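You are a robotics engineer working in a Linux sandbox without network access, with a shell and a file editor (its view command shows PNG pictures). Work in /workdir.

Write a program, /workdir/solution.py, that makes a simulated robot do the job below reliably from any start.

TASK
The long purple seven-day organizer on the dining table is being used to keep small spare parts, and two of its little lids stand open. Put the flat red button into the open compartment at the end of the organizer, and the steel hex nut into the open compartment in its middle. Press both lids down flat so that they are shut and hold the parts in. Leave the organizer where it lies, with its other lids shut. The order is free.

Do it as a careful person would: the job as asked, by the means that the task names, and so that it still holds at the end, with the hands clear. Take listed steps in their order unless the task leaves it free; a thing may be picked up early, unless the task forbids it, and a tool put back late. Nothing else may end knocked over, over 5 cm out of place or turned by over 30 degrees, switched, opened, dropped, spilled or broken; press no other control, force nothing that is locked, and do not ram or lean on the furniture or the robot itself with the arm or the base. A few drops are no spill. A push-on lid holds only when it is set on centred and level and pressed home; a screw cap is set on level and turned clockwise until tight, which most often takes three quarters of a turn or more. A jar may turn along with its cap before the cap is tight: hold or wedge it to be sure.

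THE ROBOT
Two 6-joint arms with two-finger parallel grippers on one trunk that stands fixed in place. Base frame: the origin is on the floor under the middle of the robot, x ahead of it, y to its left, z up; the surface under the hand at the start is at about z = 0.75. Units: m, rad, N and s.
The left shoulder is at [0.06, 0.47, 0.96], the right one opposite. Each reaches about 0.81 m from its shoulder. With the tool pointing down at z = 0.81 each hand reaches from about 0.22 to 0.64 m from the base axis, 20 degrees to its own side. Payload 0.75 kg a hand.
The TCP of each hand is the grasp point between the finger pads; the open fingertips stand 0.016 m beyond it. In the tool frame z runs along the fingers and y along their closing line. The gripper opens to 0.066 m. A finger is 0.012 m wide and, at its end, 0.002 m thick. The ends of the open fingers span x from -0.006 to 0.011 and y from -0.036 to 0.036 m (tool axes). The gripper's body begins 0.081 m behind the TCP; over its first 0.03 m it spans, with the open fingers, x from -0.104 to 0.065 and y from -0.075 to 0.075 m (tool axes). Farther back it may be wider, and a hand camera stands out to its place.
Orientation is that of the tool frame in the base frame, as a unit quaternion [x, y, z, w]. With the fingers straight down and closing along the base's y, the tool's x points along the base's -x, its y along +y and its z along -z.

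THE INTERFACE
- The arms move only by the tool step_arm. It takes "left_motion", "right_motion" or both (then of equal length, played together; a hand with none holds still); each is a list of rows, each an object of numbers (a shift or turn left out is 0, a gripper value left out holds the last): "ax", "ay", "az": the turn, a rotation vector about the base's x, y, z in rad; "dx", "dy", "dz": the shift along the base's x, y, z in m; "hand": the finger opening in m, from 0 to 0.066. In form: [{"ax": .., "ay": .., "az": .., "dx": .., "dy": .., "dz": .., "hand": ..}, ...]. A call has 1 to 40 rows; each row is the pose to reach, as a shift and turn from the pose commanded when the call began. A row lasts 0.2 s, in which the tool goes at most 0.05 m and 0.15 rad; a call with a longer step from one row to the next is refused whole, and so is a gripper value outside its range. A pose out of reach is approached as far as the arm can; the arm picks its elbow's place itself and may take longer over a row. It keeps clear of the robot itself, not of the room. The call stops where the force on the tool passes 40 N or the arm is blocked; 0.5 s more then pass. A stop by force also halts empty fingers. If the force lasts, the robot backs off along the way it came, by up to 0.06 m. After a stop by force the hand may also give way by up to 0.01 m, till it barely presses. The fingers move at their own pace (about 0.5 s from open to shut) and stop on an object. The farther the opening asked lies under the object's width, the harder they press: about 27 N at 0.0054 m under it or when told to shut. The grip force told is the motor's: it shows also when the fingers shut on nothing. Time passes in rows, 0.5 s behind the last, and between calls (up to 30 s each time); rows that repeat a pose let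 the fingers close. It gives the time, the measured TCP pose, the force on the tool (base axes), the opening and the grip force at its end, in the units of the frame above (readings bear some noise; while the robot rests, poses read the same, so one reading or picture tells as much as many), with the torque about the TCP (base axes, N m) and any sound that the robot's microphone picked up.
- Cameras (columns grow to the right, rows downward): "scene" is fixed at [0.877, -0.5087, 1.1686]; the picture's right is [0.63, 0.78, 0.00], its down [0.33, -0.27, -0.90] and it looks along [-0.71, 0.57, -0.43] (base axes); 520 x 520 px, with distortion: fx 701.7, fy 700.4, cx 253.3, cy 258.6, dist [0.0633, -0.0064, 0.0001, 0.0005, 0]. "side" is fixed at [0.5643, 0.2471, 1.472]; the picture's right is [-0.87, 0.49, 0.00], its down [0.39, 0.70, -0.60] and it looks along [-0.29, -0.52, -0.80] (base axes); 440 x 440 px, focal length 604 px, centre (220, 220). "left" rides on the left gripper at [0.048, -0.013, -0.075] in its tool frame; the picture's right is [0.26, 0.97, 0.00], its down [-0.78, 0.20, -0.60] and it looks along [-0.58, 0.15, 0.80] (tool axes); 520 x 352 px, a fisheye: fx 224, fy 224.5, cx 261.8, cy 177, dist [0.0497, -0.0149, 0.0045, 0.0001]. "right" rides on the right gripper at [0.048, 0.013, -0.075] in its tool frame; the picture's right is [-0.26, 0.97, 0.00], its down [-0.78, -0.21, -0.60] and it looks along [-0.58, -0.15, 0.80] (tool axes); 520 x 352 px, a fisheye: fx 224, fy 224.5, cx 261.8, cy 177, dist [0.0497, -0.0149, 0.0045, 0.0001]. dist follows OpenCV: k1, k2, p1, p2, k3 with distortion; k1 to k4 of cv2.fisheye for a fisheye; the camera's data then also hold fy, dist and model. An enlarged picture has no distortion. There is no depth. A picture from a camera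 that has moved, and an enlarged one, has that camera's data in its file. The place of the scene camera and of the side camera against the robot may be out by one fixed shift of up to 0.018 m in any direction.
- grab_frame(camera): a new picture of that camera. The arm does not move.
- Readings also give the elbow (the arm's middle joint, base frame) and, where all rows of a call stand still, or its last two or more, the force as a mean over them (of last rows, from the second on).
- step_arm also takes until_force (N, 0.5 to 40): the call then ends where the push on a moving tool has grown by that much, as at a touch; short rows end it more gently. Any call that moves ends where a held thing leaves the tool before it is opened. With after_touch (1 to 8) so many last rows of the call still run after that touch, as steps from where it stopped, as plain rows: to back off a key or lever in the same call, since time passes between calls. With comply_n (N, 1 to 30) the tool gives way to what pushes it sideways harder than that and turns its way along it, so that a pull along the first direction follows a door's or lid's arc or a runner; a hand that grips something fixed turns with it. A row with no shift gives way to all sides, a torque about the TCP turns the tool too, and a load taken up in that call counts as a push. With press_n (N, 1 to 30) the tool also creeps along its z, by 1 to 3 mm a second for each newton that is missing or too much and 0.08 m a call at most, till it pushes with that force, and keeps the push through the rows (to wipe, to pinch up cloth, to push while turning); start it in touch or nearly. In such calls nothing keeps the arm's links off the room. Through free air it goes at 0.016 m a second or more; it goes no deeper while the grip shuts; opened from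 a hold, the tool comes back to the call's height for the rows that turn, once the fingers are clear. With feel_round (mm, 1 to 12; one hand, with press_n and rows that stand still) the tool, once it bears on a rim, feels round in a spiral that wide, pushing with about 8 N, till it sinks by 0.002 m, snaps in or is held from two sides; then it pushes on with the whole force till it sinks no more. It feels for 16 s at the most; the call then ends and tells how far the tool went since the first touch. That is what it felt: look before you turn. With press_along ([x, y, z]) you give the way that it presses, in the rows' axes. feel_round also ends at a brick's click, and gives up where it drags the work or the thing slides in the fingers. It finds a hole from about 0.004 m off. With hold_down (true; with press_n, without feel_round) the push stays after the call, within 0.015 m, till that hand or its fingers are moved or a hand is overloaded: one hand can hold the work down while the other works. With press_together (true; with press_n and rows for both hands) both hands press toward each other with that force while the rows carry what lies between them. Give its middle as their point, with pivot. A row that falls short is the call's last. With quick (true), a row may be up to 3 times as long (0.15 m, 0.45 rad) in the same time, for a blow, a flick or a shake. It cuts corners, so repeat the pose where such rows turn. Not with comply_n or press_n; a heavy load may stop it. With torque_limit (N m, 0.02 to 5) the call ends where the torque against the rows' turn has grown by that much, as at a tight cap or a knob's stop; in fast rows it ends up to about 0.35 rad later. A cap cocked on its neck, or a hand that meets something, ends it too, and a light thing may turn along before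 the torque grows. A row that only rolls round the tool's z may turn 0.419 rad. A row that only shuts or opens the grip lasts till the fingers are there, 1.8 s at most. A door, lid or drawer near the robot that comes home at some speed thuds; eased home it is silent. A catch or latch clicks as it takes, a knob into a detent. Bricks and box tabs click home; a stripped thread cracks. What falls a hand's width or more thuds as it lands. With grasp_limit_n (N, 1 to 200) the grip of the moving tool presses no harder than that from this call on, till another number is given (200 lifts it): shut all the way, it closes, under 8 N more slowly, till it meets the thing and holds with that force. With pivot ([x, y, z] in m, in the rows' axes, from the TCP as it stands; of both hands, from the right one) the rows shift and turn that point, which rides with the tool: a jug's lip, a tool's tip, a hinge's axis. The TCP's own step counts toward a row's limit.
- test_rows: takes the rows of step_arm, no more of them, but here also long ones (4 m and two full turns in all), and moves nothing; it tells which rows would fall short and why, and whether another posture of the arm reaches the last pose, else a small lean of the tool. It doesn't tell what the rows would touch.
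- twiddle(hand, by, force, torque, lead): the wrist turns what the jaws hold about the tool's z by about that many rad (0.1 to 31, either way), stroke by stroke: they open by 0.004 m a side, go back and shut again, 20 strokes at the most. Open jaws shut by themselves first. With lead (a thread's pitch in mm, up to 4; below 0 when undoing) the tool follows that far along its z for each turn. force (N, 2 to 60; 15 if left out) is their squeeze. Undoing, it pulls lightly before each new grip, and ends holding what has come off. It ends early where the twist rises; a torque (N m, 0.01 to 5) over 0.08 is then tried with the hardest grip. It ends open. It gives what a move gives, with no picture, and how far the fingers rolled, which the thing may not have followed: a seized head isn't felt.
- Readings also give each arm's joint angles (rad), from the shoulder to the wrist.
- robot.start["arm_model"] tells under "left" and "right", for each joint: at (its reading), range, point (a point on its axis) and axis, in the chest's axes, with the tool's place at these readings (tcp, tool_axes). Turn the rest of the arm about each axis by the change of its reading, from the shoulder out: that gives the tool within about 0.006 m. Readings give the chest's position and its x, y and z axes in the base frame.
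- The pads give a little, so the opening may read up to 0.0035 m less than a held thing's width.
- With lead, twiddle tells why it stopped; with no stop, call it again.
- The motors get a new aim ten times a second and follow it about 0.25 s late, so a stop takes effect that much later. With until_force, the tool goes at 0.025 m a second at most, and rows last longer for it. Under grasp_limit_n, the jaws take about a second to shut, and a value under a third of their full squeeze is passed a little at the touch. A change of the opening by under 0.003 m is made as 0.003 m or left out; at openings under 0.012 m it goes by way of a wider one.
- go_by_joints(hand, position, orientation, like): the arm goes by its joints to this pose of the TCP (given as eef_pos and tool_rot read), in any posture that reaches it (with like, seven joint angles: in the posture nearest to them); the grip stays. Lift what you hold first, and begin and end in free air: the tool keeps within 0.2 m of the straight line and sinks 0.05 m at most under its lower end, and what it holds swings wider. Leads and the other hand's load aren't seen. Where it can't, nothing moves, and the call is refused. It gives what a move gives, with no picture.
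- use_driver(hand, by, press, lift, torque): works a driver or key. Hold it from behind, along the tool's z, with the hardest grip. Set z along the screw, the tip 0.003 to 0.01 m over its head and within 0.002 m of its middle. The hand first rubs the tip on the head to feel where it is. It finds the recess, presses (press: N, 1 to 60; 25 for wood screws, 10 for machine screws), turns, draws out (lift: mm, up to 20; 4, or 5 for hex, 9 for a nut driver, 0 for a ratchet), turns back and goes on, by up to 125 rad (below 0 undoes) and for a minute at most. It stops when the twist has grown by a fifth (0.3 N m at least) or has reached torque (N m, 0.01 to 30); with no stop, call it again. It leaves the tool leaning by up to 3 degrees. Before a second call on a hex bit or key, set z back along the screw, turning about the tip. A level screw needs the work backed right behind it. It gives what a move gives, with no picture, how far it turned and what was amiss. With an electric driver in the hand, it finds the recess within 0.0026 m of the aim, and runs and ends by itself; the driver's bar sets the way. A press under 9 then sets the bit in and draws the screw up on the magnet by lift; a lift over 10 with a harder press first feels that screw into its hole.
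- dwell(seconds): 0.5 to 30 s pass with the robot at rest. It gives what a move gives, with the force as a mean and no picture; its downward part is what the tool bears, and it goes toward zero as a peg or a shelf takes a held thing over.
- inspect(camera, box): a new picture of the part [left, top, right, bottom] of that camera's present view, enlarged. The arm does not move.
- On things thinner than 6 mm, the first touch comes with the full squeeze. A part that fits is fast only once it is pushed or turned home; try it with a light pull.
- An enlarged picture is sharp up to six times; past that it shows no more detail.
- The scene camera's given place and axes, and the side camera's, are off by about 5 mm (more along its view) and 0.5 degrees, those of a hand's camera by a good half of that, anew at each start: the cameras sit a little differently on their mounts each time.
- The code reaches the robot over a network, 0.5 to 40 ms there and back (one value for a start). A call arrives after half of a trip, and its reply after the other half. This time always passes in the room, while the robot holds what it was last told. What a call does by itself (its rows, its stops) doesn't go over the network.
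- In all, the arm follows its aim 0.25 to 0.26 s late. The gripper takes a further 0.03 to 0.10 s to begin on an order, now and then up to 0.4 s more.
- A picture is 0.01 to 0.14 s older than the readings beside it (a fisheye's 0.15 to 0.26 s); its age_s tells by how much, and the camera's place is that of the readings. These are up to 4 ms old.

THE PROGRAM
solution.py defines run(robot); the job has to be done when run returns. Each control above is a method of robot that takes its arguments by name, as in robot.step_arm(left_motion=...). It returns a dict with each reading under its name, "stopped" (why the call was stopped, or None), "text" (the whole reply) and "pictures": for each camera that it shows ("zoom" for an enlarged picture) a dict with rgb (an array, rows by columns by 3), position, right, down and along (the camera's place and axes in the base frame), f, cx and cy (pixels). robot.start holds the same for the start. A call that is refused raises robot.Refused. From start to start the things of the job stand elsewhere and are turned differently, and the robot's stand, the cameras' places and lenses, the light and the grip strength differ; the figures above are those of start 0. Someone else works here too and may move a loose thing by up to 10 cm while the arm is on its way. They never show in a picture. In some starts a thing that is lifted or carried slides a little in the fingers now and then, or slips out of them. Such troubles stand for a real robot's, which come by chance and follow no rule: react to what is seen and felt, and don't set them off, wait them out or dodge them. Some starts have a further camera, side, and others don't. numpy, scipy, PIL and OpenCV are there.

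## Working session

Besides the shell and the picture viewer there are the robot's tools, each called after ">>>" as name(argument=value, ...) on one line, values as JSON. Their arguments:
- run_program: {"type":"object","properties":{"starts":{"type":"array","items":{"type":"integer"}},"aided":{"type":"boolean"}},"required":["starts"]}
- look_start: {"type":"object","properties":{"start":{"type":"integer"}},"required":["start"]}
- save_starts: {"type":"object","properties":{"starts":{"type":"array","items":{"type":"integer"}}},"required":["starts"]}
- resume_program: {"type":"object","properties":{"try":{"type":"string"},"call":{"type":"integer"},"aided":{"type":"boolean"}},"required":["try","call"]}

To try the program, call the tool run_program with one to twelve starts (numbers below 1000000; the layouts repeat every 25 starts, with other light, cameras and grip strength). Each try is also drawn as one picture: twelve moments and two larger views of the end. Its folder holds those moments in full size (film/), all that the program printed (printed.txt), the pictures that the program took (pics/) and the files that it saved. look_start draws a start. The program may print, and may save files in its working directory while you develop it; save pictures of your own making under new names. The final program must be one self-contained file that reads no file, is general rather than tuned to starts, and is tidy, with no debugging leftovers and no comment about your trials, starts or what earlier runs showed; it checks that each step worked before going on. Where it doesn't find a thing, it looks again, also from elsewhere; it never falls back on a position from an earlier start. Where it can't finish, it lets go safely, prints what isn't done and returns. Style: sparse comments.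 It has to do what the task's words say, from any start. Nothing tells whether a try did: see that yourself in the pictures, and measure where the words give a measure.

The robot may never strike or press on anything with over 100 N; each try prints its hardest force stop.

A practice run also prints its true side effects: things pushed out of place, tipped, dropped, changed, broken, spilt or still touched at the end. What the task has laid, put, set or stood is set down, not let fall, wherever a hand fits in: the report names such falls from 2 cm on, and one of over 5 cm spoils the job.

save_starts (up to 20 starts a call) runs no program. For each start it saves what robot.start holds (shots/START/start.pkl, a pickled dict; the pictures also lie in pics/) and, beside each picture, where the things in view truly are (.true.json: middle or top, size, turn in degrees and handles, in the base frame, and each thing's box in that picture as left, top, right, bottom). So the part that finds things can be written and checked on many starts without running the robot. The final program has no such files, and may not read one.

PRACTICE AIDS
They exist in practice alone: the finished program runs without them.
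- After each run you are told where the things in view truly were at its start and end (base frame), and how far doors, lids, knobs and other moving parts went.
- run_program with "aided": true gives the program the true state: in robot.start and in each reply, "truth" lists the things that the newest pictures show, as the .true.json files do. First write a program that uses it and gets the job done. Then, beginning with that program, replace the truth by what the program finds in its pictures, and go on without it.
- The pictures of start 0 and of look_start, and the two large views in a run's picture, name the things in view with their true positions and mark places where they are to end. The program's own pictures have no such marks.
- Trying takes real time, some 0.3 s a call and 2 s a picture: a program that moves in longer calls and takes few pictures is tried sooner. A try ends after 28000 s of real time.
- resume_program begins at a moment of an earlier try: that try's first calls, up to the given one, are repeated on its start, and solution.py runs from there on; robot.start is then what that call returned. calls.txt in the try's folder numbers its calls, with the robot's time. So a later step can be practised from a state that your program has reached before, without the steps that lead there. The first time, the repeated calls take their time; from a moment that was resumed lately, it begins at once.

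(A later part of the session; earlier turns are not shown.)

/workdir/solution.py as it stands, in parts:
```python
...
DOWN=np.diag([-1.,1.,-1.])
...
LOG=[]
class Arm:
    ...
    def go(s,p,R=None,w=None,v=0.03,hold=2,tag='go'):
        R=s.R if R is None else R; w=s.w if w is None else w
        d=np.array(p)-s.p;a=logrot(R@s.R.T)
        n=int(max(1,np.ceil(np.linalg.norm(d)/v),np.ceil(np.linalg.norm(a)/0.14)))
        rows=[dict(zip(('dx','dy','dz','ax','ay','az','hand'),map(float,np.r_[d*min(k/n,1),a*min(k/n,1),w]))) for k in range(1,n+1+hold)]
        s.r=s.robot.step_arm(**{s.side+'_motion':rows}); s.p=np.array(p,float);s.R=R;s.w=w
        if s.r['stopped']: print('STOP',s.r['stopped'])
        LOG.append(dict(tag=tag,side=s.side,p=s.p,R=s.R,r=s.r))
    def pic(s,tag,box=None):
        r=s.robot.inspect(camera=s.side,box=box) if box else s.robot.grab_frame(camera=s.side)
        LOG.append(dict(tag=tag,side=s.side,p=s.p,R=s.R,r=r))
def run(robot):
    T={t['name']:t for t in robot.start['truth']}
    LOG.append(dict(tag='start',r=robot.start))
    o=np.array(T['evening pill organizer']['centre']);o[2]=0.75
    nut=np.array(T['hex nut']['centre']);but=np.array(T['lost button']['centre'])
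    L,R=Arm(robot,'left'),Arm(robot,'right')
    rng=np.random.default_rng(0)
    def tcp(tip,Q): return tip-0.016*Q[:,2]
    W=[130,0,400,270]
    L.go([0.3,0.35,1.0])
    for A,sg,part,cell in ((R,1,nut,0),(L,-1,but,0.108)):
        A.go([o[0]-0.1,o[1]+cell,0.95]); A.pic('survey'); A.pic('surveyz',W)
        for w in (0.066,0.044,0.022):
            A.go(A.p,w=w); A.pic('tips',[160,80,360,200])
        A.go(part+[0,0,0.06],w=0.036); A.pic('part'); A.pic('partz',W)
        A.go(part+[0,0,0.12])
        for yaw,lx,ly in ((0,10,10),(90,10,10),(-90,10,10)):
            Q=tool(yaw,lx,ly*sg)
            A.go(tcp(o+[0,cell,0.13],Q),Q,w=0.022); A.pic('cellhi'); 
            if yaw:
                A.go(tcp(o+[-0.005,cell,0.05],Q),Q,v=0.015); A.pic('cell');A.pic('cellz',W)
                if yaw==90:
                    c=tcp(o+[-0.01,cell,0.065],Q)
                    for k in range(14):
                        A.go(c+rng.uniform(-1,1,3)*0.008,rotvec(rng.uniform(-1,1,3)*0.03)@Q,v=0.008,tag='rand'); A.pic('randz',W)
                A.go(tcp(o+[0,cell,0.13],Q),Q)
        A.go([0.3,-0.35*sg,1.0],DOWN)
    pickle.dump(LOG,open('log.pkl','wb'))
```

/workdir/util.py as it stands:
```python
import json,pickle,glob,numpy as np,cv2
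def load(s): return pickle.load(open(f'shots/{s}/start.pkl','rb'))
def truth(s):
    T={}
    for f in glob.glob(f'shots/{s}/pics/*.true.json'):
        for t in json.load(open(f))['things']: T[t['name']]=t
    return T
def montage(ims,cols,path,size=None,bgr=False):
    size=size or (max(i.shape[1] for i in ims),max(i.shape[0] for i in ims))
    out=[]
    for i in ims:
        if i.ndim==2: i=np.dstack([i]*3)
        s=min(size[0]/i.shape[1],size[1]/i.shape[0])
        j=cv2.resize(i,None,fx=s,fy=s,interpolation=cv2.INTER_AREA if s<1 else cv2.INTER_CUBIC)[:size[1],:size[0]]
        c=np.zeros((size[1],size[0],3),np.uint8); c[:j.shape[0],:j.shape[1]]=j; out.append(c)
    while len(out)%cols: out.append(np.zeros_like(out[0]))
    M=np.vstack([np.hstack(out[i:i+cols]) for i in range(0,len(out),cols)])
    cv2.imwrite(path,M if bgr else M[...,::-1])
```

```bash
cd /workdir; python3 - <<'E'
src=open('solution.py').read()
head=src[:src.index('def run(robot)')]
open('exp_head.py','w').write(head)
open('solution.py','w').write(head+'''
def run(robot):
    LOG.append(dict(tag='start',r=robot.start))
    c=robot.start['pictures']['scene']
    L,R=Arm(robot,'left'),Arm(robot,'right')
    L.go([0.3,0.35,1.0])
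    P=c['position']+0.62*c['along']+0.02*c['down']
    z=c['down']
    for y,w in ((c['right'],0.022),(c['along'],0.0)):
        Q=np.c_[np.cross(y,z),y,z]
        R.go(P,Q,w=w,hold=4)
        r=robot.inspect(camera='scene',box=[183,180,323,320]); LOG.append(dict(tag='f',r=r))
        r=robot.inspect(camera='scene',box=[210,240,296,326]); LOG.append(dict(tag='f',r=r))
    R.go([0.33,-0.25,0.86],DOWN)
    for w in (0.066,0.05,0.036,0.022,0.012,0):
        R.go(R.p,w=w); R.pic('fish'); R.pic('w',[160,80,360,200])
        if w==0.022: R.pic('w6',[230,100,310,160])
    R.go([0.3,-0.35,1.0])
    L.go([0.33,0.05,0.86],DOWN)
    for w in (0.066,0.05,0.036,0.022,0.012,0):
        L.go(L.p,w=w); L.pic('fish'); L.pic('w',[160,80,360,200])
        if w==0.022: L.pic('w6',[215,100,295,160])
    pickle.dump(LOG,open('log.pkl','wb'))
''')
E
```

```text
(no output)
```

>>> run_program(starts=[0])

```text
start 0: the program ran to its end; ended at 34 s after 48 calls; force stops 0; side effects: none; picture: runs/004_start0/film.png
truly, at the start (base frame, m): lost button middle [0.388, -0.019, 0.752], turned -87.0 degrees; sunday cell of the evening pill organizer top [0.51, -0.047, 0.752], turned -90.0 degrees; hex nut middle [0.375, -0.257, 0.755], turned 26.0 degrees; wednesday cell of the evening pill organizer top [0.51, -0.155, 0.752], turned -90.0 degrees; sunday lid of the evening pill organizer middle [0.545, -0.047, 0.802], turned to 110.0 degrees (shut 0.0, open 110.0); wednesday lid of the evening pill organizer middle [0.545, -0.155, 0.802], turned to 110.0 degrees (shut 0.0, open 110.0); saturday lid of the evening pill organizer middle [0.505, -0.263, 0.776], turned to -0.0 degrees (shut 0.0, open 110.0); friday lid of the evening pill organizer middle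 [0.505, -0.227, 0.776], turned to -0.0 degrees (shut 0.0, open 110.0); thursday lid of the evening pill organizer middle [0.505, -0.191, 0.776], turned to -0.0 degrees (shut 0.0, open 110.0); monday lid of the evening pill organizer middle [0.505, -0.083, 0.776], turned to -0.0 degrees (shut 0.0, open 110.0); tuesday lid of the evening pill organizer middle [0.505, -0.119, 0.776], turned to -0.0 degrees (shut 0.0, open 110.0); evening pill organizer middle [0.51, -0.155, 0.762], turned -90.0 degrees; fork middle [0.5, -0.435, 0.752], turned 0.0 degrees; bunch of keys middle [0.62, 0.25, 0.753], turned -90.0 degrees; apple middle [0.703, -0.122, 0.788], turned -91.0 degrees
truly, at the end (base frame, m): lost button middle [0.388, -0.019, 0.752], turned -87.0 degrees; sunday cell of the evening pill organizer top [0.51, -0.047, 0.752], turned -90.0 degrees; hex nut middle [0.375, -0.257, 0.755], turned 26.0 degrees; wednesday cell of the evening pill organizer top [0.51, -0.155, 0.752], turned -90.0 degrees; sunday lid of the evening pill organizer middle [0.545, -0.047, 0.802], turned to 110.0 degrees (shut 0.0, open 110.0); wednesday lid of the evening pill organizer middle [0.545, -0.155, 0.802], turned to 110.0 degrees (shut 0.0, open 110.0); monday lid of the evening pill organizer middle [0.505, -0.083, 0.776], turned to -0.0 degrees (shut 0.0, open 110.0); tuesday lid of the evening pill organizer middle [0.505, -0.119, 0.776], turned to -0.0 degrees (shut 0.0, open 110.0); evening pill organizer middle [0.51, -0.155, 0.762], turned -90.0 degrees; thursday lid of the evening pill organizer middle [0.505, -0.191, 0.776], turned to -0.0 degrees (shut 0.0, open 110.0); saturday lid of the evening pill organizer middle [0.505, -0.263, 0.776], turned to -0.0 degrees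 (shut 0.0, open 110.0); friday lid of the evening pill organizer middle [0.505, -0.227, 0.776], turned to -0.0 degrees (shut 0.0, open 110.0); fork middle [0.5, -0.435, 0.752], turned 0.0 degrees; bunch of keys middle [0.62, 0.25, 0.753], turned -90.0 degrees; apple middle [0.703, -0.122, 0.788], turned -91.0 degrees
truly, parts that move: sunday lid of the evening pill organizer turns from 0 (shut) to 110 (open) degrees: 110 at the start, 110 to 110 on the way, 110 at the end; wednesday lid of the evening pill organizer turns from 0 (shut) to 110 (open) degrees: 110 at the start, 110 to 110 on the way, 110 at the end; saturday lid of the evening pill organizer turns from 0 (shut) to 110 (open) degrees: -0 at the start, -0 to -0 on the way, -0 at the end; friday lid of the evening pill organizer turns from 0 (shut) to 110 (open) degrees: -0 at the start, -0 to -0 on the way, -0 at the end; thursday lid of the evening pill organizer turns from 0 (shut) to 110 (open) degrees: -0 at the start, -0 to -0 on the way, -0 at the end; monday lid of the evening pill organizer turns from 0 (shut) to 110 (open) degrees: -0 at the start, -0 to -0 on the way, -0 at the end; tuesday lid of the evening pill organizer turns from 0 (shut) to 110 (open) degrees: -0 at the start, -0 to -0 on the way, -0 at the end
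```

```bash
cd /workdir; python3 -c "
from util import *
L=pickle.load(open(sorted(glob.glob('runs/*/log.pkl'))[-1],'rb'))
ims=[]
for i,e in enumerate(L):
    if e['tag'] in('f','w6'):
        p=list(e['r']['pictures'].values())[0]
        ims.append((255*(p['rgb']/255)**0.6).astype(np.uint8)); print(i,e['tag'],{k:v for k,v in p.items() if k in('f','cx','cy')},np.dot(np.array(e['r']['right_eef_pos'])-p['position'],p['along']))
montage(ims,3,'pics/a.png')
"
```

```text
Traceback (most recent call last):
  File "<string>", line 8, in <module>
    ims.append((255*(p['rgb']/255)**0.6).astype(np.uint8)); print(i,e['tag'],{k:v for k,v in p.items() if k in('f','cx','cy')},np.dot(np.array(e['r']['right_eef_pos'])-p['position'],p['along']))
                                                                                                                                               ~~~~~~^^^^^^^^^^^^^^^^^
KeyError: 'right_eef_pos'
```

View /workdir/pics/a.png

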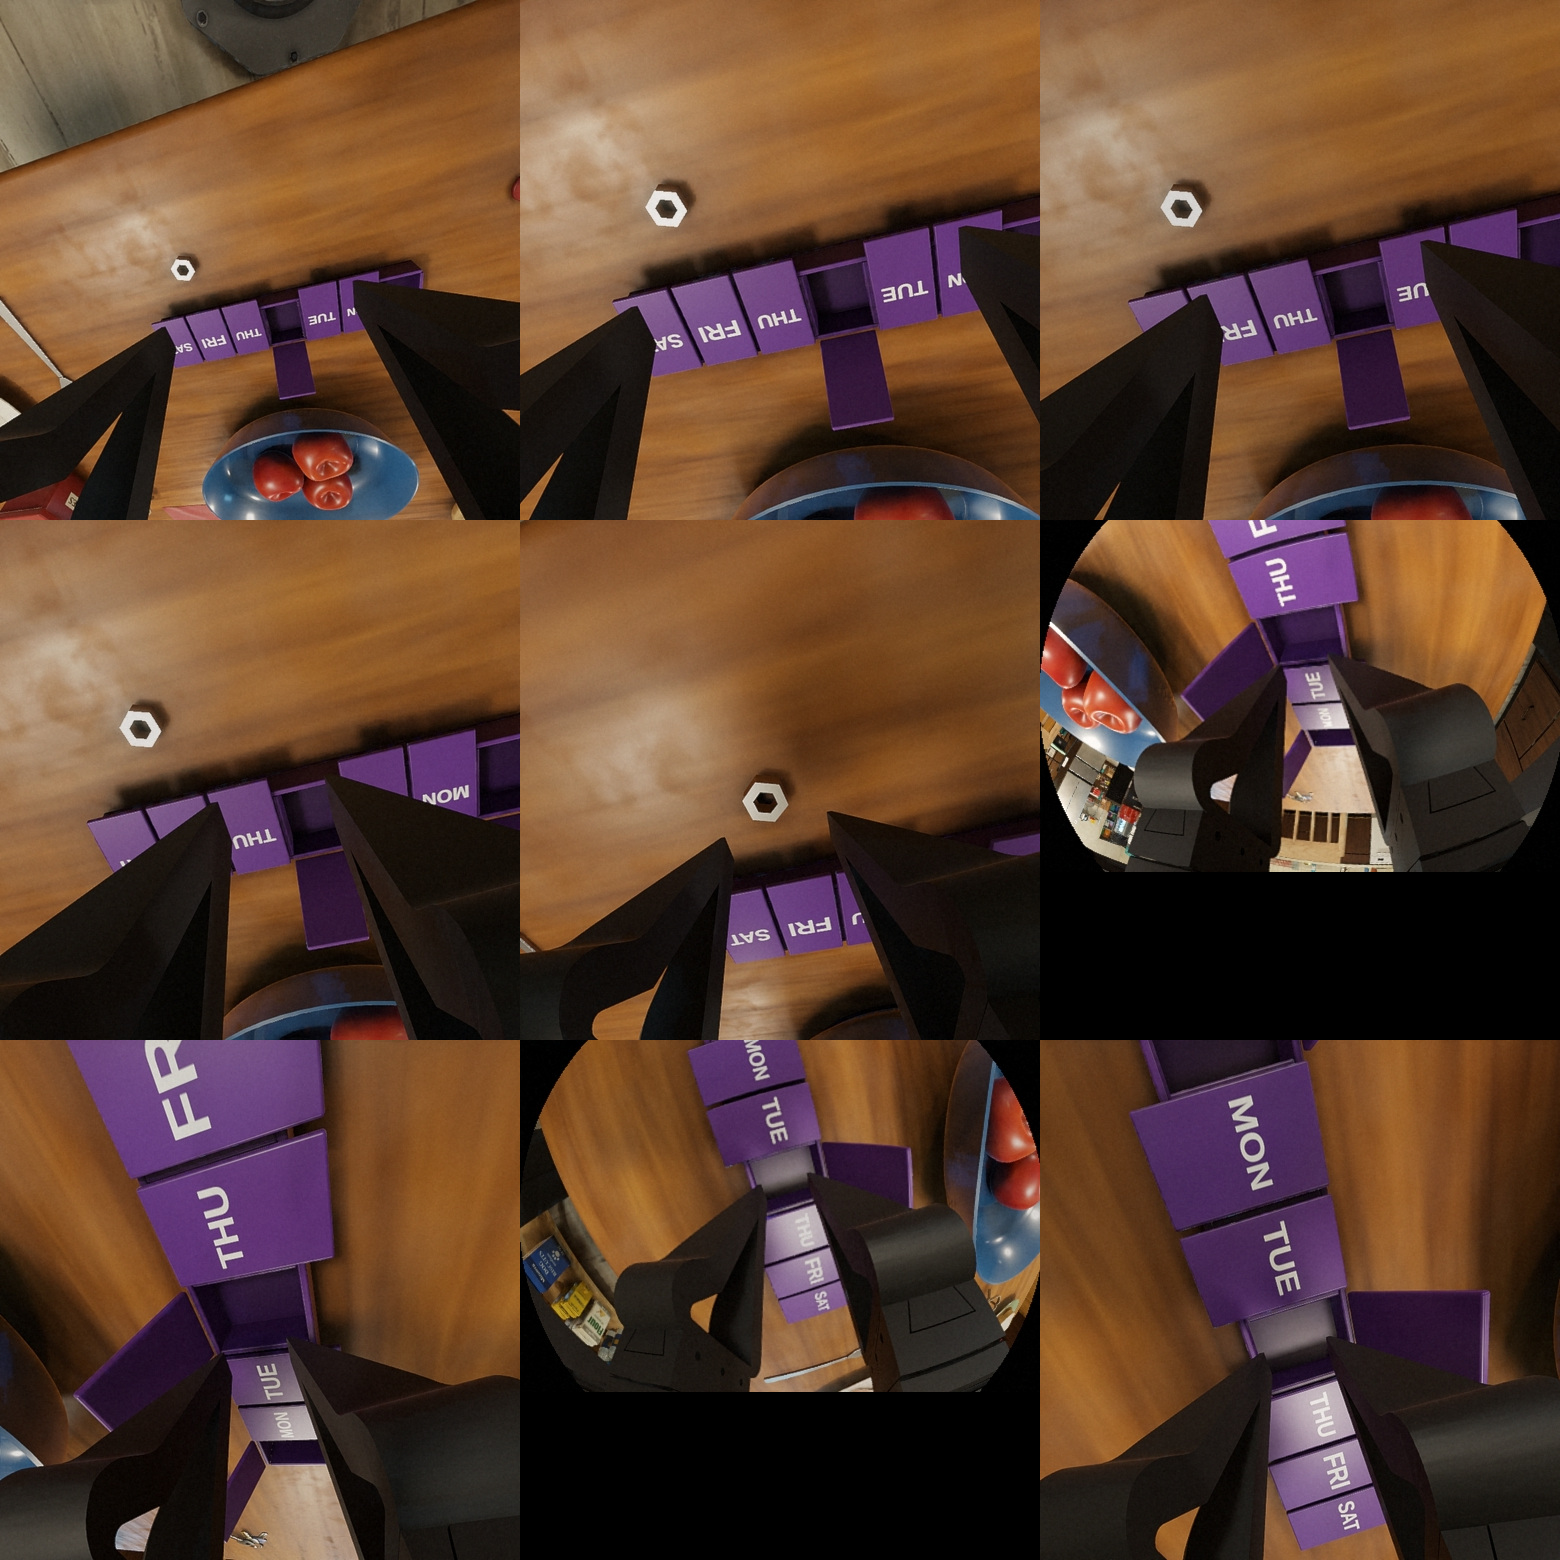

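```bash
cd /workdir; python3 -c "
from util import *
L=pickle.load(open(sorted(glob.glob('runs/*/log.pkl'))[-1],'rb'))
ims=[]
for i,e in enumerate(L):
    if e['tag']=='go': last=e['r']
    if e['tag'] in('f','w6'):
        p=list(e['r']['pictures'].values())[0]
        ims.append((255*(p['rgb']/255)**0.6).astype(np.uint8)); print(i,e['tag'],list(e['r']),{k:v for k,v in p.items() if k in('f','cx','cy')},np.dot(np.array(last['right_eef_pos'])-p['position'],p['along']))
montage(ims,3,'pics/b.png')
"
```

```text
3 f ['stopped', 'text', '3.71 times; it has an f, cx and cy of its own', 'pictures'] {'f': 2602.9, 'cx': 260.9, 'cy': 291.8} 0.6201118900000001
4 f ['stopped', 'text', '6.04 times; it has an f, cx and cy of its own', 'pictures'] {'f': 4239.0, 'cx': 261.7, 'cy': 112.3} 0.6201118900000001
6 f ['stopped', 'text', '3.71 times; it has an f, cx and cy of its own', 'pictures'] {'f': 2602.9, 'cx': 260.9, 'cy': 291.8} 0.6217833800000001
7 f ['stopped', 'text', '6.04 times; it has an f, cx and cy of its own', 'pictures'] {'f': 4239.0, 'cx': 261.7, 'cy': 112.3} 0.6217833800000001
21 w6 ['stopped', 'text', '6.21 times; it has an f, cx and cy of its own', 'pictures'] {'f': 1391.7, 'cx': 205.2, 'cy': 562.9} 0.09013695000000001
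42 w6 ['stopped', 'text', '6.22 times; it has an f, cx and cy of its own', 'pictures'] {'f': 1393.8, 'cx': 304.9, 'cy': 563.4} -0.09471241999999996
```

View /workdir/pics/b.png

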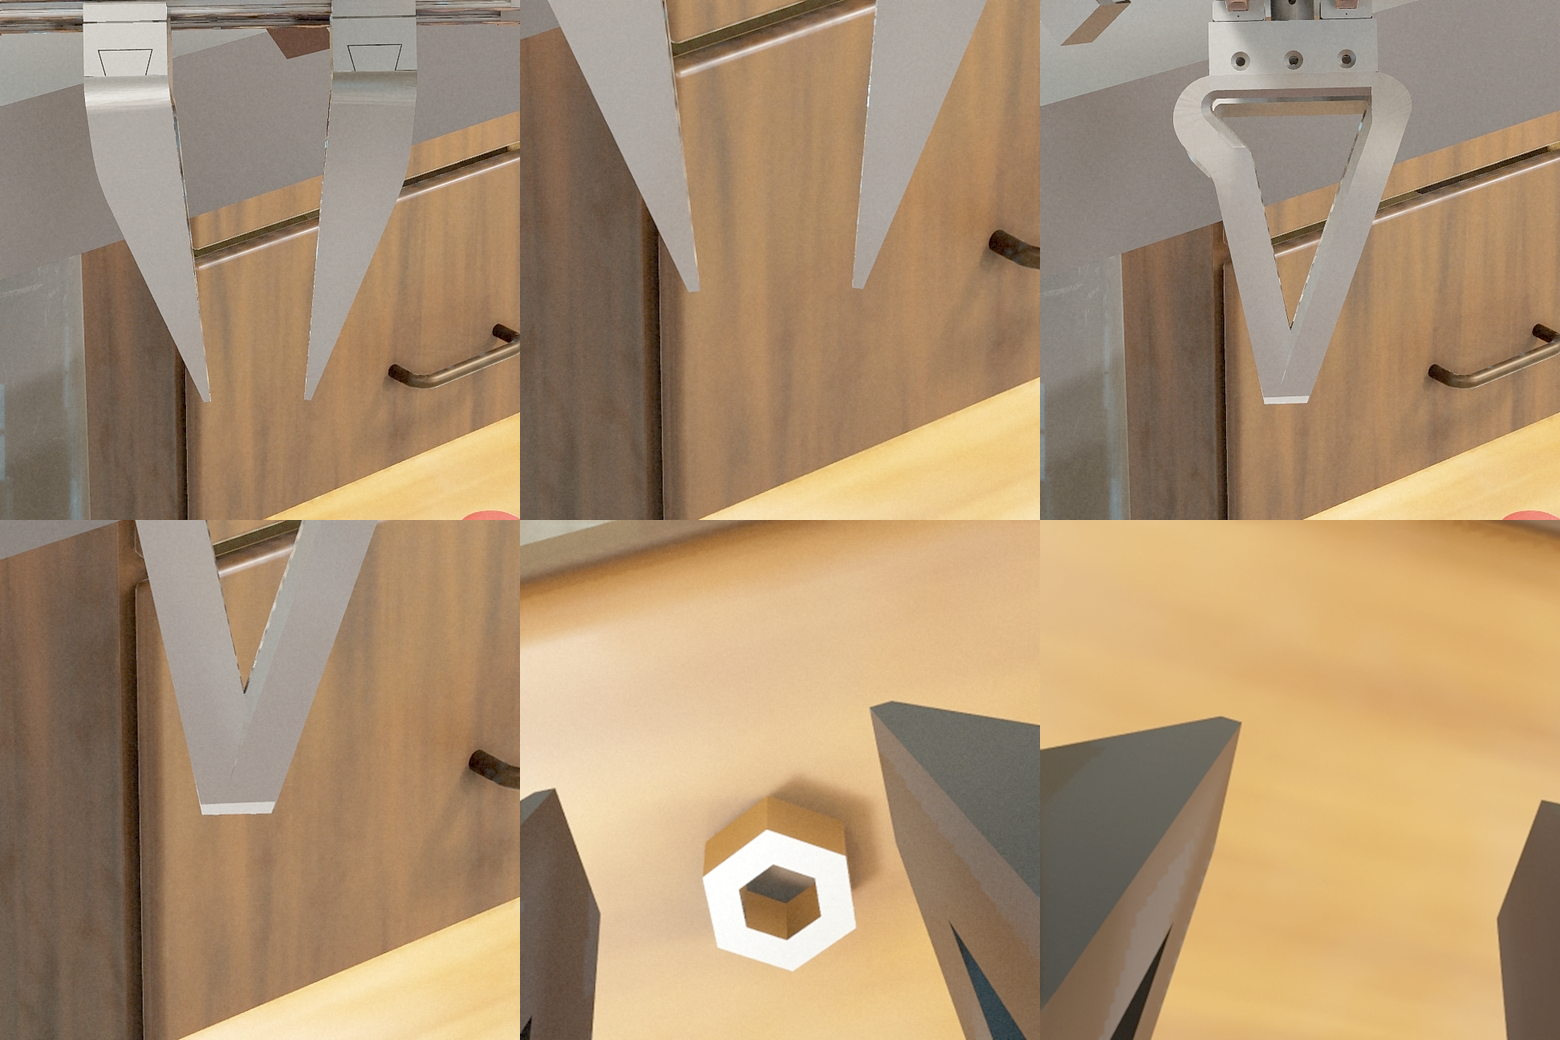

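```bash
cd /workdir; cat > vis.py <<'E'
import numpy as np, cv2
from scipy.ndimage import map_coordinates
from scipy.spatial.transform import Rotation as Rot
MM=1e-3
def rotvec(v): return cv2.Rodrigues(np.asarray(v,float))[0]
def pose(R=np.eye(3),p=(0,0,0)):
    T=np.eye(4);T[:3,:3]=R;T[:3,3]=p;return T
def twist(x): return pose(rotvec(x[3:]),x[:3])
def untwist(T): return np.r_[T[:3,3],Rot.from_matrix(T[:3,:3]).as_rotvec()]
def apply(T,X): return np.asarray(X)@T[:3,:3].T+T[:3,3]
inv=np.linalg.inv
TIP=np.array([0.0026,0,0.016])
def read_pose(r,side):
    R=Rot.from_quat(r[side+'_tool_rot']).as_matrix()
    return pose(R,np.array(r[side+'_eef_pos'])+R@TIP)
class View:
    def __init__(s,pic):
        s.pic=pic; s.rgb=pic['rgb'].astype(np.float32); s.h,s.w=s.rgb.shape[:2]
        s.given=pose(Rot.from_matrix(np.c_[pic['right'],pic['down'],pic['along']]).as_matrix(),pic['position'])
        s.smooth=cv2.GaussianBlur(s.rgb,(0,0),0.8)
    def project(s,X):
        p=s.pic; z=np.maximum(X[...,2:],1e-4); xy=X[...,:2]/z
        if 'dist' in p:
            k=p['dist']; r2=(xy**2).sum(-1,keepdims=True)
            if p['model']=='fisheye':
                r=np.sqrt(r2)+1e-9; a=np.arctan(r); xy=xy*a*(1+k[0]*a**2+k[1]*a**4+k[2]*a**6+k[3]*a**8)/r
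            else:
                r2=np.minimum(r2,1); xy=xy*(1+k[0]*r2+k[1]*r2**2)
        return xy*[p['f'],p.get('fy',p['f'])]+[p['cx']-0.5,p['cy']-0.5]
    def inside(s,uv,m=1): return (uv[...,0]>=m)&(uv[...,0]<s.w-1-m)&(uv[...,1]>=m)&(uv[...,1]<s.h-1-m)
    def sample(s,img,uv):
        shape=uv.shape[:-1]; u=uv.reshape(-1,uv.shape[-2],2).astype(np.float32)
        return cv2.remap(img,u[...,0],u[...,1],cv2.INTER_LINEAR,borderMode=cv2.BORDER_REPLICATE).reshape(shape+img.shape[2:])
FACES=[(0,1,3,2),(4,6,7,5),(0,4,5,1),(2,3,7,6),(0,2,6,4),(1,5,7,3)]
EDGES=[(a,b,[i for i,f in enumerate(FACES) if a in f and b in f]) for a in range(8) for b in (a+1,a+2,a+4) if b<8 and a^b in(1,2,4)]
def box(x,y,z): return np.array([[a,b,c] for a in x for b in y for c in z],float)*MM
def planes(V):
    F=V[np.array(FACES)]; n=np.cross(F[:,2]-F[:,0],F[:,3]-F[:,1]); n/=np.linalg.norm(n,axis=1)[:,None]
    c=F.mean(1); n*=np.sign(((c-V.mean(0))*n).sum(1))[:,None]
    return n,(n*c).sum(1)
def hits(solids,eye,X,reach=1.0,grow=-0.1*MM):
    hit=np.zeros(len(X),bool); D=X-eye
    for V in solids:
        n,d=planes(V); den=D@n.T; den[np.abs(den)<1e-12]=1e-12; t=(d+grow-n@eye)/den
        lo=np.where(den<0,t,0).max(1); hi=np.where(den>0,t,reach).min(1)
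        hit|=lo<np.minimum(hi,reach)
    return hit
def finger(w,sg,d0,d1,p0,p1):
    return np.array([[x*p[0],sg*(w/2/MM+p[1+k]),-d] for x in(-1,1) for k in(0,1) for d,p in((d0,p0),(d1,p1))])*MM
def fingers(w): return [finger(w,sg,0,48,(5.1,0,1.5),(19,4.8,22.9)) for sg in(-1,1)]
def finger_bases(w): return [finger(w,sg,48,100,(21,3,26),(36,6,32)) for sg in(-1,1)]+[finger(w,sg,55,76,(31,4,30),(33,6,31)) for sg in(-1,1)]
DIM=dict(bx=24,by=127.5,bz=24,l0=-34,l1=24,lw=17,z0=24.5,z1=27.5,a=0)
def organizer(angles,D=DIM):
    S=[box((-D['bx'],D['bx']),(-D['by'],D['by']),(0,D['bz']))]
    for k,a in enumerate(angles):
        y=36*(k-3); h=np.array([24,0,25])*MM
        S.append((box((D['l0'],D['l1']),(y-D['lw'],y+D['lw']),(D['z0'],D['z1']))-h)@rotvec([0,np.radians(a+(D['a'] if a>50 else 0)),0]).T+h)
    return S
def edge_points(solids,eye,step):
    """Points on the edges: place, direction, outward side, (solid,a,b,t), kind 1 contour 2 top crease"""
    out=[]
    for i,V in enumerate(solids):
        n,d=planes(V); front=n@eye>d
        for a,b,(f,g) in EDGES:
            contour=front[f]!=front[g]
            if not(contour or front[f] and 5 in(f,g)): continue
            e=V[b]-V[a]; L=np.linalg.norm(e); m=max(1,int(L/step)); t=(np.arange(m)+0.5)/m
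            o=np.cross(e,V[a]-eye); o*=np.sign(o@(V[a]-(V.mean(0) if contour else V[1::2].mean(0))))/np.linalg.norm(o)
            out.append(np.c_[V[a]+t[:,None]*e,np.tile(np.r_[e/L,o,i,a,b,contour,5 in(f,g)],(m,1)),t])
    return np.vstack(out)
def purple(rgb): return (np.minimum(rgb[...,2],1.6*rgb[...,0])-rgb[...,1])/(rgb.sum(-1)+25)
def find_edges(v,img,uv,n,reach,floor):
    s=np.arange(-reach-2,reach+3.); t=n[:,::-1]*[1,-1]
    prof=sum(v.sample(img,uv[:,None]+s[None,:,None]*n[:,None]+k*t[:,None]) for k in(-1.5,0,1.5))/3
    g=prof[:,:-2]-prof[:,2:]
    if g.ndim==3: g=np.linalg.norm(g,axis=2)
    peak=(g[:,1:-1]>=g[:,:-2])&(g[:,1:-1]>=g[:,2:])
    k=np.argmax(np.where(peak,g[:,1:-1],-1)*(1-0.4*(s[2:-2]/reach)**2),1); i=np.arange(len(uv))
    a,b,c=g[i,k],g[i,k+1],g[i,k+2]
    return s[k+2]+0.5*(a-c)/np.minimum(a-2*b+c,-1e-9),peak[i,k]&(b>floor)
def normals(v,C,X,E,O):
    uv=v.project(apply(C,X)); t=v.project(apply(C,X+1e-4*E))-uv; n=t[:,::-1]*[1,-1]; n/=np.linalg.norm(n,axis=1)[:,None]+1e-12
    return uv,n*np.sign(((v.project(apply(C,X+1e-4*O))-uv)*n).sum(1))[:,None]
def solve(res,x,sigma,scale,weight=1.0,rounds=4):
    for _ in range(rounds):
        r=res(x); J=np.array([(res(x+d)-r)/1e-5 for d in np.eye(len(x))*1e-5]).T
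        w=weight/(1+(r/scale)**2)**2/scale**2
        H=J.T@(J*w[:,None]); P=np.diag(1/np.square(sigma))
        x=x-np.linalg.solve(H+P,J.T@(w*r)+P@x)
    return x,res(x),H
def fit_mount(v,mount,w):
    """mount: camera in tip frame"""
    x=np.zeros(6); dark=-np.log(v.smooth.max(-1)+10); S=fingers(w)
    for reach in(30,16,8,4,3):
        M=mount@twist(x); P=edge_points(S,M[:3,3],0.7*MM); P=P[(P[:,12]>0)&(P[:,2]>-0.03)]
        uv,n=normals(v,inv(M),P[:,:3],P[:,3:6],P[:,6:9]); k=v.inside(uv,4); P,uv,n=P[k],uv[k],n[k]
        off,ok=find_edges(v,dark if reach>3 else v.smooth,uv,n,reach,0.12 if reach>3 else 10); tgt=(uv+off[:,None]*n)[ok]
        x,r,H=solve(lambda x:((v.project(apply(inv(mount@twist(x)),P[ok,:3]))-tgt)*n[ok]).sum(1),x,[3*MM]*3+[0.005]*3,max(reach/3,0.8),0.3)
    return mount@twist(x),x,(np.abs(r)<1).sum()/len(P),(uv,tgt,r)
def fit_box(v,mount,hand,w,angles,sigma,reaches=(40,28,18,10,6,4,3),D=DIM):
    """hand: tip frame in organizer frame"""
    x=np.zeros(6); S=organizer(angles,D); pur=purple(v.smooth); lum=np.log(v.smooth.sum(-1)+30)
    for reach in reaches:
        T=hand@twist(x); C=inv(T@mount); eye=(T@mount)[:3,3]
        P=edge_points(S,eye,2*MM); P=P[apply(C,P[:,:3])[:,2]>0.03]
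        uv,n=normals(v,C,P[:,:3],P[:,3:6],P[:,6:9])
        k=v.inside(uv,4)&~hits(S,eye,P[:,:3])&~hits(fingers(w)+finger_bases(w),mount[:3,3],apply(inv(T),P[:,:3]),3,1.2*MM)
        rim=(P[:,12]>0)&~hits(S,eye,P[:,:3]+P[:,6:9]*0.4*MM,3)&~hits(S,eye,P[:,:3]+P[:,6:9]*2.5*MM,3)
        lid=~rim&(P[:,13]>0)&(P[:,9]>0)&(np.r_[0,angles][P[:,9].astype(int)]<5)&(reach<=6)
        k&=rim|lid; P,uv,n,rim=P[k],uv[k],n[k],rim[k]
        if len(P)<20: return None
        off,ok=find_edges(v,pur,uv,n,reach,0.04)
        if reach<=6:
            o2,k2=find_edges(v,lum,uv,n,reach,0.12); off,ok=np.where(rim,off,o2),np.where(rim,ok,k2)
        if reach<=3:
            o2,k2=find_edges(v,v.smooth,uv+off[:,None]*n,n,1,6); off=off+np.where(rim&k2,o2,0)
        tgt=(uv+off[:,None]*n)[ok]
        x,r,H=solve(lambda x:((v.project(apply(inv(hand@twist(x)@mount),P[ok,:3]))-tgt)*n[ok]).sum(1),x,sigma,max(reach/2.5,1),0.1)
    return hand@twist(x),H,(np.abs(r)<1.5).sum()/len(P),(uv,tgt,r,P[ok],n[ok],rim[ok])
def draw(v,dbg):
    im=cv2.resize(v.pic['rgb'],None,fx=2,fy=2)
    for p in dbg[0]: cv2.circle(im,tuple(int(round(c*2+.5)) for c in p),1,(0,255,255),-1)
    for p,r in zip(dbg[1],dbg[2]): cv2.circle(im,tuple(int(round(c*2+.5)) for c in p),1,(0,255,0) if abs(r)<1.5 else (255,0,0),-1)
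    return im
E
cat > an2.py <<'E'
from vis import *; from util import *
np.set_printoptions(precision=2,suppress=True,linewidth=200)
for run in ('004_start0','003_start1','003_start8'):
  L=pickle.load(open(f'runs/{run}/log.pkl','rb')); ims=[]
  for e in L[1:]:
    if e['tag'] in('go','rand'): last=e['r']
    if e['tag'] in('w','tips'):
        v=View(e['r']['pictures']['zoom']); side=e['side']; m=inv(read_pose(last,side))@v.given; w=last[side+'_gripper_width']
        if w<0.02: continue
        M,x,q,dbg=fit_mount(v,m,w)
        print(run,side,w,m[:3,3]*1000,(M[:3,3]-m[:3,3])*1000,np.degrees(x[3:]),round(q,2)); ims.append(draw(v,dbg))
  if run=='004_start0': montage([ims[0],ims[-1]],2,'pics/a.png',(800,800))
E
python3 an2.py
```

```text
004_start0 right 0.0657 [ 46.41  11.68 -90.88] [-4.86 -1.23  4.02] [-0.14  0.01  0.01] 0.45
004_start0 right 0.0496 [ 46.8   11.65 -90.4 ] [-4.88 -1.08  3.76] [-0.16 -0.03 -0.01] 0.44
004_start0 right 0.0357 [ 46.87  11.7  -90.37] [-4.64 -1.08  3.45] [-0.17 -0.03 -0.01] 0.47
004_start0 right 0.0217 [ 46.88  11.49 -90.57] [-4.56 -0.94  3.08] [-0.14 -0.01 -0.03] 0.49
004_start0 left 0.066 [ 45.02 -13.34 -90.68] [-1.02 -0.65 -0.86] [-0.17  0.01 -0.02] 0.49
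004_start0 left 0.0499 [ 44.87 -13.15 -90.74] [-0.76 -0.74 -0.64] [-0.16  0.01 -0.03] 0.5
004_start0 left 0.036 [ 45.15 -13.19 -90.55] [-0.86 -0.79 -1.09] [-0.15  0.    0.01] 0.51
004_start0 left 0.022 [ 44.97 -13.15 -90.53] [-0.61 -0.62 -1.51] [-0.09 -0.05 -0.03] 0.5
003_start1 right 0.0661 [ 44.2   12.   -90.73] [ 1.72  1.35 -1.05] [-0.08 -0.02  0.06] 0.24
003_start1 right 0.0441 [ 44.45  12.25 -90.85] [ 1.14  0.56 -0.53] [-0.05 -0.08 -0.05] 0.33
003_start1 right 0.022 [ 44.5   12.4  -90.73] [-2.1  -1.45  1.71] [-0.    0.04  0.1 ] 0.25
003_start1 left 0.0661 [ 45.48 -12.   -90.6 ] [ 1.49 -1.94  2.2 ] [-0.07 -0.04  0.05] 0.41
003_start1 left 0.0441 [ 45.15 -12.39 -90.81] [ 2.17 -1.8   2.25] [-0.08 -0.    0.11] 0.4
003_start1 left 0.022 [ 45.4  -12.09 -90.74] [ 0.45 -1.13  4.82] [-0.04 -0.05  0.04] 0.37
003_start8 right 0.0661 [ 44.31  13.83 -90.63] [ 1.57 -0.05 -2.68] [-0.11 -0.01 -0.  ] 0.41
003_start8 right 0.0439 [ 44.49  14.04 -90.72] [ 1.75 -0.15 -2.15] [-0.14 -0.04 -0.03] 0.44
003_start8 right 0.022 [ 44.69  13.99 -90.59] [-0.56 -1.37  1.16] [0.03 0.02 0.08] 0.47
003_start8 left 0.0661 [ 46.27 -12.3  -90.55] [-1.03 -1.41  6.75] [ 0.01 -0.01 -0.24] 0.36
003_start8 left 0.0439 [ 46.17 -12.3  -90.46] [-0.43 -2.02  6.58] [-0.01 -0.04 -0.11] 0.34
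003_start8 left 0.022 [ 46.17 -12.3  -90.56] [ 1.26 -2.97  4.34] [ 0.01 -0.14 -0.12] 0.39
```

View /workdir/pics/a.png

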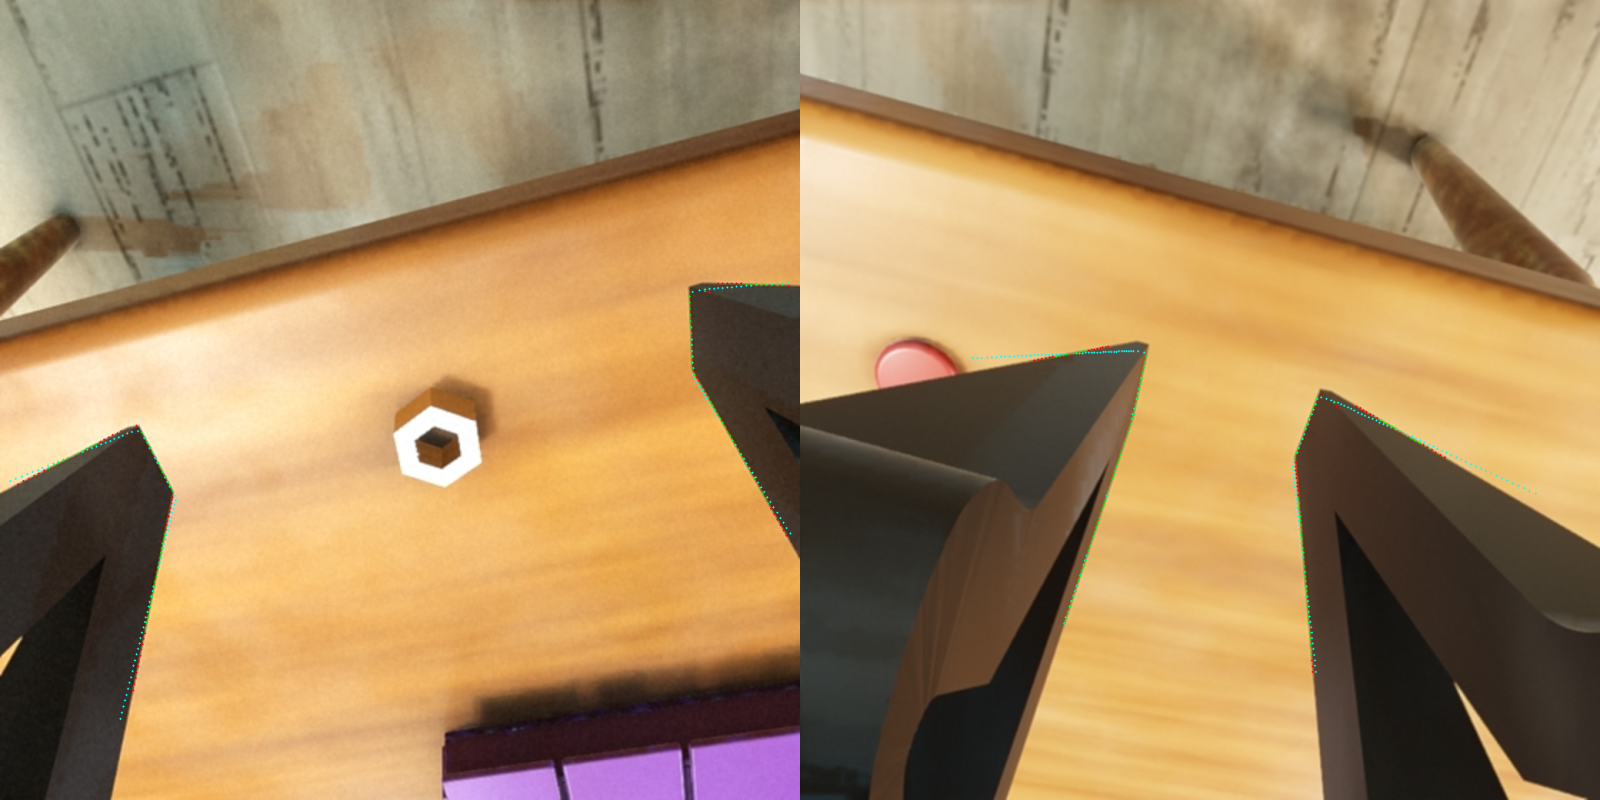

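```bash
cd /workdir; python3 - <<'E'
s=open('vis.py').read()
a=s.index('def finger(w');b=s.index('DIM=')
s=s[:a]+'''FING=np.array([5.1,1.5,0.24,0.34,0.1,0.446,0.0])
def finger(w,sg,d0,d1,p0,p1):
    return np.array([[p[i],sg*(w/2/MM+p[2+k]),-d] for i in(0,1) for k in(0,1) for d,p in((d0,p0),(d1,p1))])*MM
def fingers(w,F=FING): return [finger(w,sg,0,48,(-F[0],F[0],F[6],F[6]+F[1]),(-F[0]-48*F[3],F[0]+48*F[2],F[6]+48*F[4],F[6]+F[1]+48*F[5])) for sg in(-1,1)]
def finger_bases(w): return [finger(w,sg,48,100,(-22,17,4,24),(-34,24,6,32)) for sg in(-1,1)]+[finger(w,sg,54,76,(-28,25,5,28),(-32,27,6,31)) for sg in(-1,1)]
'''+s[b:]
s=s.replace("(np.abs(r)<1).sum()/len(P),(uv,tgt,r)","(np.abs(r)<1).sum()/len(P),(uv,tgt,r,P[ok],n[ok])")
open('vis.py','w').write(s)
E
cat > an3.py <<'E'
from vis import *; from util import *; import vis
from scipy.optimize import least_squares
np.set_printoptions(precision=3,suppress=True,linewidth=200)
D=[]
for run in ('004_start0',):
  L=pickle.load(open(f'runs/{run}/log.pkl','rb'))
  for e in L[1:]:
    if e['tag'] in('go','rand'): last=e['r']
    if e['tag'] in('w','tips'):
        v=View(e['r']['pictures']['zoom']); side=e['side']; m=inv(read_pose(last,side))@v.given; w=last[side+'_gripper_width']
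        if w>0.02: D.append((v,m,w,int(side=='left')))
M0=[D[0][1],D[-1][1]]
for it in range(4):
    obs=[];X=np.zeros((2,6))
    for v,m,w,s in D:
        M,x,q,dbg=fit_mount(v,M0[s],w); obs.append(dbg); X[s]=x
        if it==3: print(s,w,(M[:3,3])*1000,np.degrees(x[3:]),round(q,2))
    def res(p):
        out=[p[7:]/np.tile([3e-3]*3+[0.005]*3,2)*0.5]
        for (v,m,w,s),(uv,tgt,r,P,n) in zip(D,obs):
            S=np.array(fingers(w,p[:7])); i,a,b=P[:,9:12].astype(int).T; Y=S[i,a]+(S[i,b]-S[i,a])*P[:,14:15]
            out.append(((v.project(apply(inv(M0[s]@twist(p[7+6*s:13+6*s])),Y))-tgt)*n).sum(1))
        return np.concatenate(out)
    sol=least_squares(res,np.r_[FING,X.ravel()],loss='soft_l1',f_scale=0.5,x_scale='jac')
    FING[:]=sol.x[:7]; print(FING,np.median(np.abs(sol.fun)))
E
python3 an3.py
```

```text
[ 5.003  1.772  0.194  0.356  0.098  0.454 -0.088] 0.1139503739554974
[ 4.984  1.765  0.197  0.355  0.098  0.449 -0.088] 0.11159757539414294
[ 4.984  1.765  0.196  0.355  0.098  0.449 -0.087] 0.11436573506989121
0 0.0657 [ 40.641  10.398 -86.74 ] [-0.097  0.024  0.026] 1.0
0 0.0496 [ 40.477  10.404 -86.605] [-0.037 -0.012  0.023] 1.0
0 0.0357 [ 40.559  10.433 -86.847] [-0.027 -0.024  0.03 ] 1.0
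0 0.0217 [ 40.583  10.457 -86.941] [-0.015 -0.042  0.066] 1.0
1 0.066 [ 42.646 -13.78  -91.621] [ 0.063  0.045 -0.107] 1.0
1 0.0499 [ 42.425 -13.702 -91.485] [ 0.158  0.046 -0.101] 1.0
1 0.036 [ 42.467 -13.705 -91.675] [ 0.182  0.041 -0.093] 0.99
1 0.022 [ 42.406 -13.67  -91.625] [ 0.211  0.035 -0.109] 1.0
[ 4.984  1.764  0.196  0.355  0.098  0.449 -0.087] 0.11525783949164224
```

```bash
cd /workdir; sed -i 's/^FING=.*/FING=np.array([5.0,1.76,0.196,0.355,0.098,0.449,-0.09])/' vis.py; cat > an4.py <<'E'
from vis import *; from util import *; import vis,sys,time
np.set_printoptions(precision=1,suppress=True,linewidth=200)
ANG=np.array([0,0,0,110,0,0,110.])
D=[]
for run in ('003_start1','003_start8'):
  L=pickle.load(open(f'runs/{run}/log.pkl','rb')); ims=[]
  o=[t for t in L[0]['r']['truth'] if t['name']=='evening pill organizer'][0]['centre']; O=pose(p=[o[0],o[1],0.75])
  mount={}
  for e in L[1:]:
    if e['tag'] in('go','rand'): last=e['r']
    if e['tag'] in('partz',):
        v=View(e['r']['pictures']['zoom']); side=e['side']; m=inv(read_pose(last,side))@v.given; w=last[side+'_gripper_width']
        M,x,q,dbg=fit_mount(v,m,w); mount[side]=(m,M); print(side,M[:3,3]*1000,q)
  for e in L[1:]:
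    if e['tag'] in('go','rand'): last=e['r']
    if e['tag'] in('surveyz','partz','cellz','randz','cellhi'):
        v=View(list(e['r']['pictures'].values())[0]); side=e['side']; w=last[side+'_gripper_width']; m,M=mount[side]
        H0=v.given@inv(m); t=time.time()
        f=fit_box(v,M,inv(O)@H0,w,ANG,[8*MM]*3+[0.07]*3)
        if f is None: print('none');continue
        H=O@f[0]; 
        if e['tag']!='randz' or run=='003_start1':print(side[0],e['tag'],(H[:3,3]-H0[:3,3])*1000,np.degrees(untwist(H@inv(H0))[3:]),round(f[2],2),len(f[3][0]))
        if f[2]>0.6: D.append((v,M,f[0],w))
        if e['tag']in('cellz','surveyz') and side=='right': ims.append(draw(v,f[3]))
  if run=='003_start1': montage(ims,3,'pics/a.png',(680,680))
pickle.dump(D,open('D.pkl','wb'))
E
python3 an4.py | sed 's/  */ /g'
```

```text
right [ 50.8 11.2 -92.8] 0.8990825688073395
left [ 46.1 -14. -87.5] 1.0
r surveyz [3.4 2. 2.8] [ 0.3 -0.4 0.2] 0.95 626
r partz [-1.5 3.3 0.8] [-0.2 -1.4 0.5] 0.96 215
r cellhi [-1.5 4.2 0.3] [-0.4 -1.7 0.3] 0.88 788
r cellhi [-0.8 3.3 0.7] [ 0.8 -1.1 0.1] 0.95 439
r cellz [-1.7 4.6 1.1] [ 0. -1.5 0.4] 0.77 340
r randz [-1.4 4.6 0.4] [ 0. -1.1 0.5] 0.75 374
r randz [-1.6 4.4 0.6] [ 0. -1.5 0.4] 0.73 351
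r randz [-1.2 4.9 0.5] [-0. -1.2 0.5] 0.77 396
r randz [-1.5 4.8 0.7] [-0. -1.2 0.5] 0.71 348
r randz [-1.5 4.3 0.6] [-0.1 -1.2 0.5] 0.73 356
r randz [-1.7 4.3 0.8] [ 0.1 -1.5 0.4] 0.76 369
r randz [-1.6 4.7 0.7] [ 0.1 -1.3 0.6] 0.71 380
r randz [-1.6 4.5 1. ] [ 0. -1.4 0.5] 0.73 349
r randz [-1.4 4.6 0.5] [ 0.1 -1.1 0.6] 0.66 375
r randz [-1.6 5. 0.9] [ 0.1 -1.1 0.7] 0.7 367
r randz [-1.4 4.8 0.9] [ 0. -0.9 0.6] 0.7 351
r randz [-1.8 4.6 0.6] [ 0.2 -1.2 0.9] 0.64 389
r randz [-1.9 4.4 0.7] [ 0. -0.9 1. ] 0.63 391
r randz [-2.2 4.9 0.7] [ 0. -1.5 0.4] 0.74 349
r cellhi [-2.1 4.2 0.3] [-0.6 -1.2 0.2] 0.94 463
r cellz [-3.1 4.4 0.6] [-0.2 -1.3 0.4] 0.92 400
l surveyz [ 4.8 -8. 2.1] [ 0.2 -2.3 -1.6] 0.95 462
none
l cellhi [-1.6 -7.8 0.6] [ 1.1 -4.3 -2.3] 0.91 769
l cellhi [ 0.1 -8.8 0.6] [ 0.9 -2.5 -2.2] 0.89 291
l cellz [ -2.4 -10.4 2. ] [ 1.2 -2. -3.1] 0.86 243
l randz [ -2.3 -10.4 2.6] [ 0.4 -1.2 -3.6] 0.84 201
l randz [ -2.4 -10. 1.8] [ 1.4 -2.6 -3.2] 0.92 224
l randz [ -2. -10.1 2.6] [ 0.6 -1.3 -3.7] 0.81 199
l randz [ -2. -10. 1.5] [ 0.6 -1. -3.8] 0.85 212
l randz [-2.6 -5.5 3.2] [ 0.5 -0.5 -3.3] 0.38 188
l randz [ -1.6 -10. 1.4] [ 1.5 -2. -3. ] 0.87 261
l randz [ -2.2 -10.7 2.1] [ 1.2 -2.2 -3.2] 0.83 261
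l randz [ -2.2 -10.3 1.9] [ 1.2 -1.9 -2.9] 0.84 251
l randz [ -2.1 -10.2 1.9] [ 1.3 -1.9 -3. ] 0.86 245
l randz [-1.4 -9.8 1.4] [ 1.3 -1.6 -2.7] 0.87 255
l randz [-3. -5.5 0.7] [-1.8 -0.8 -3.1] 0.35 184
l randz [-2.8 -3.2 4.9] [ 0.8 0.4 -3.3] 0.4 200
l randz [ -2.1 -10.1 2. ] [ 1.3 -2. -2.9] 0.87 261
l randz [ -1.9 -10.5 2.8] [ 0.5 -1.1 -3.8] 0.86 201
l cellhi [-0.6 -7.6 1.2] [ 0.4 -4.3 -2.4] 0.9 475
l cellz [-4.5 -7.8 4.1] [ 1.3 -4.2 -2.5] 0.89 424
right [ 44.8 13.7 -92.8] 0.9541284403669725
left [ 47. -16. -87.4] 1.0
r surveyz [-2. 0.1 3.4] [3.1 3.7 1.5] 0.97 552
r partz [-2.6 -1.3 3.2] [ 2.8 2.1 -0.2] 0.91 173
r cellhi [-2.1 -3. 3.1] [2.9 1.2 1.2] 0.85 759
r cellhi [-2.4 -4.7 2.9] [3.4 2. 1.1] 0.95 430
r cellz [-0.6 -6.5 3.2] [2.7 2.1 0.3] 0.8 353
r cellhi [-0.4 -3.8 3.3] [2.5 1.8 0.9] 0.99 414
r cellz [ 1.4 -6. 3.3] [2.3 1.6 0.2] 0.91 372
l surveyz [ 4.7 -1. 2.5] [ 1.6 -0.3 -6.3] 0.98 400
none
l cellhi [-0.5 -0.1 -0.7] [ 2.5 -2.6 -6.6] 0.93 742
l cellhi [ 0.7 -1.6 0.6] [ 1.9 -2. -6.5] 0.86 309
l cellz [ 1.2 -3.3 0.9] [ 2.4 -0. -7.1] 0.92 215
l cellhi [0.8 1.1 0.7] [ 2.5 -3.4 -6.6] 0.99 461
l cellz [0.5 1.6 1.6] [ 2.7 -2.8 -6.8] 0.97 416
```

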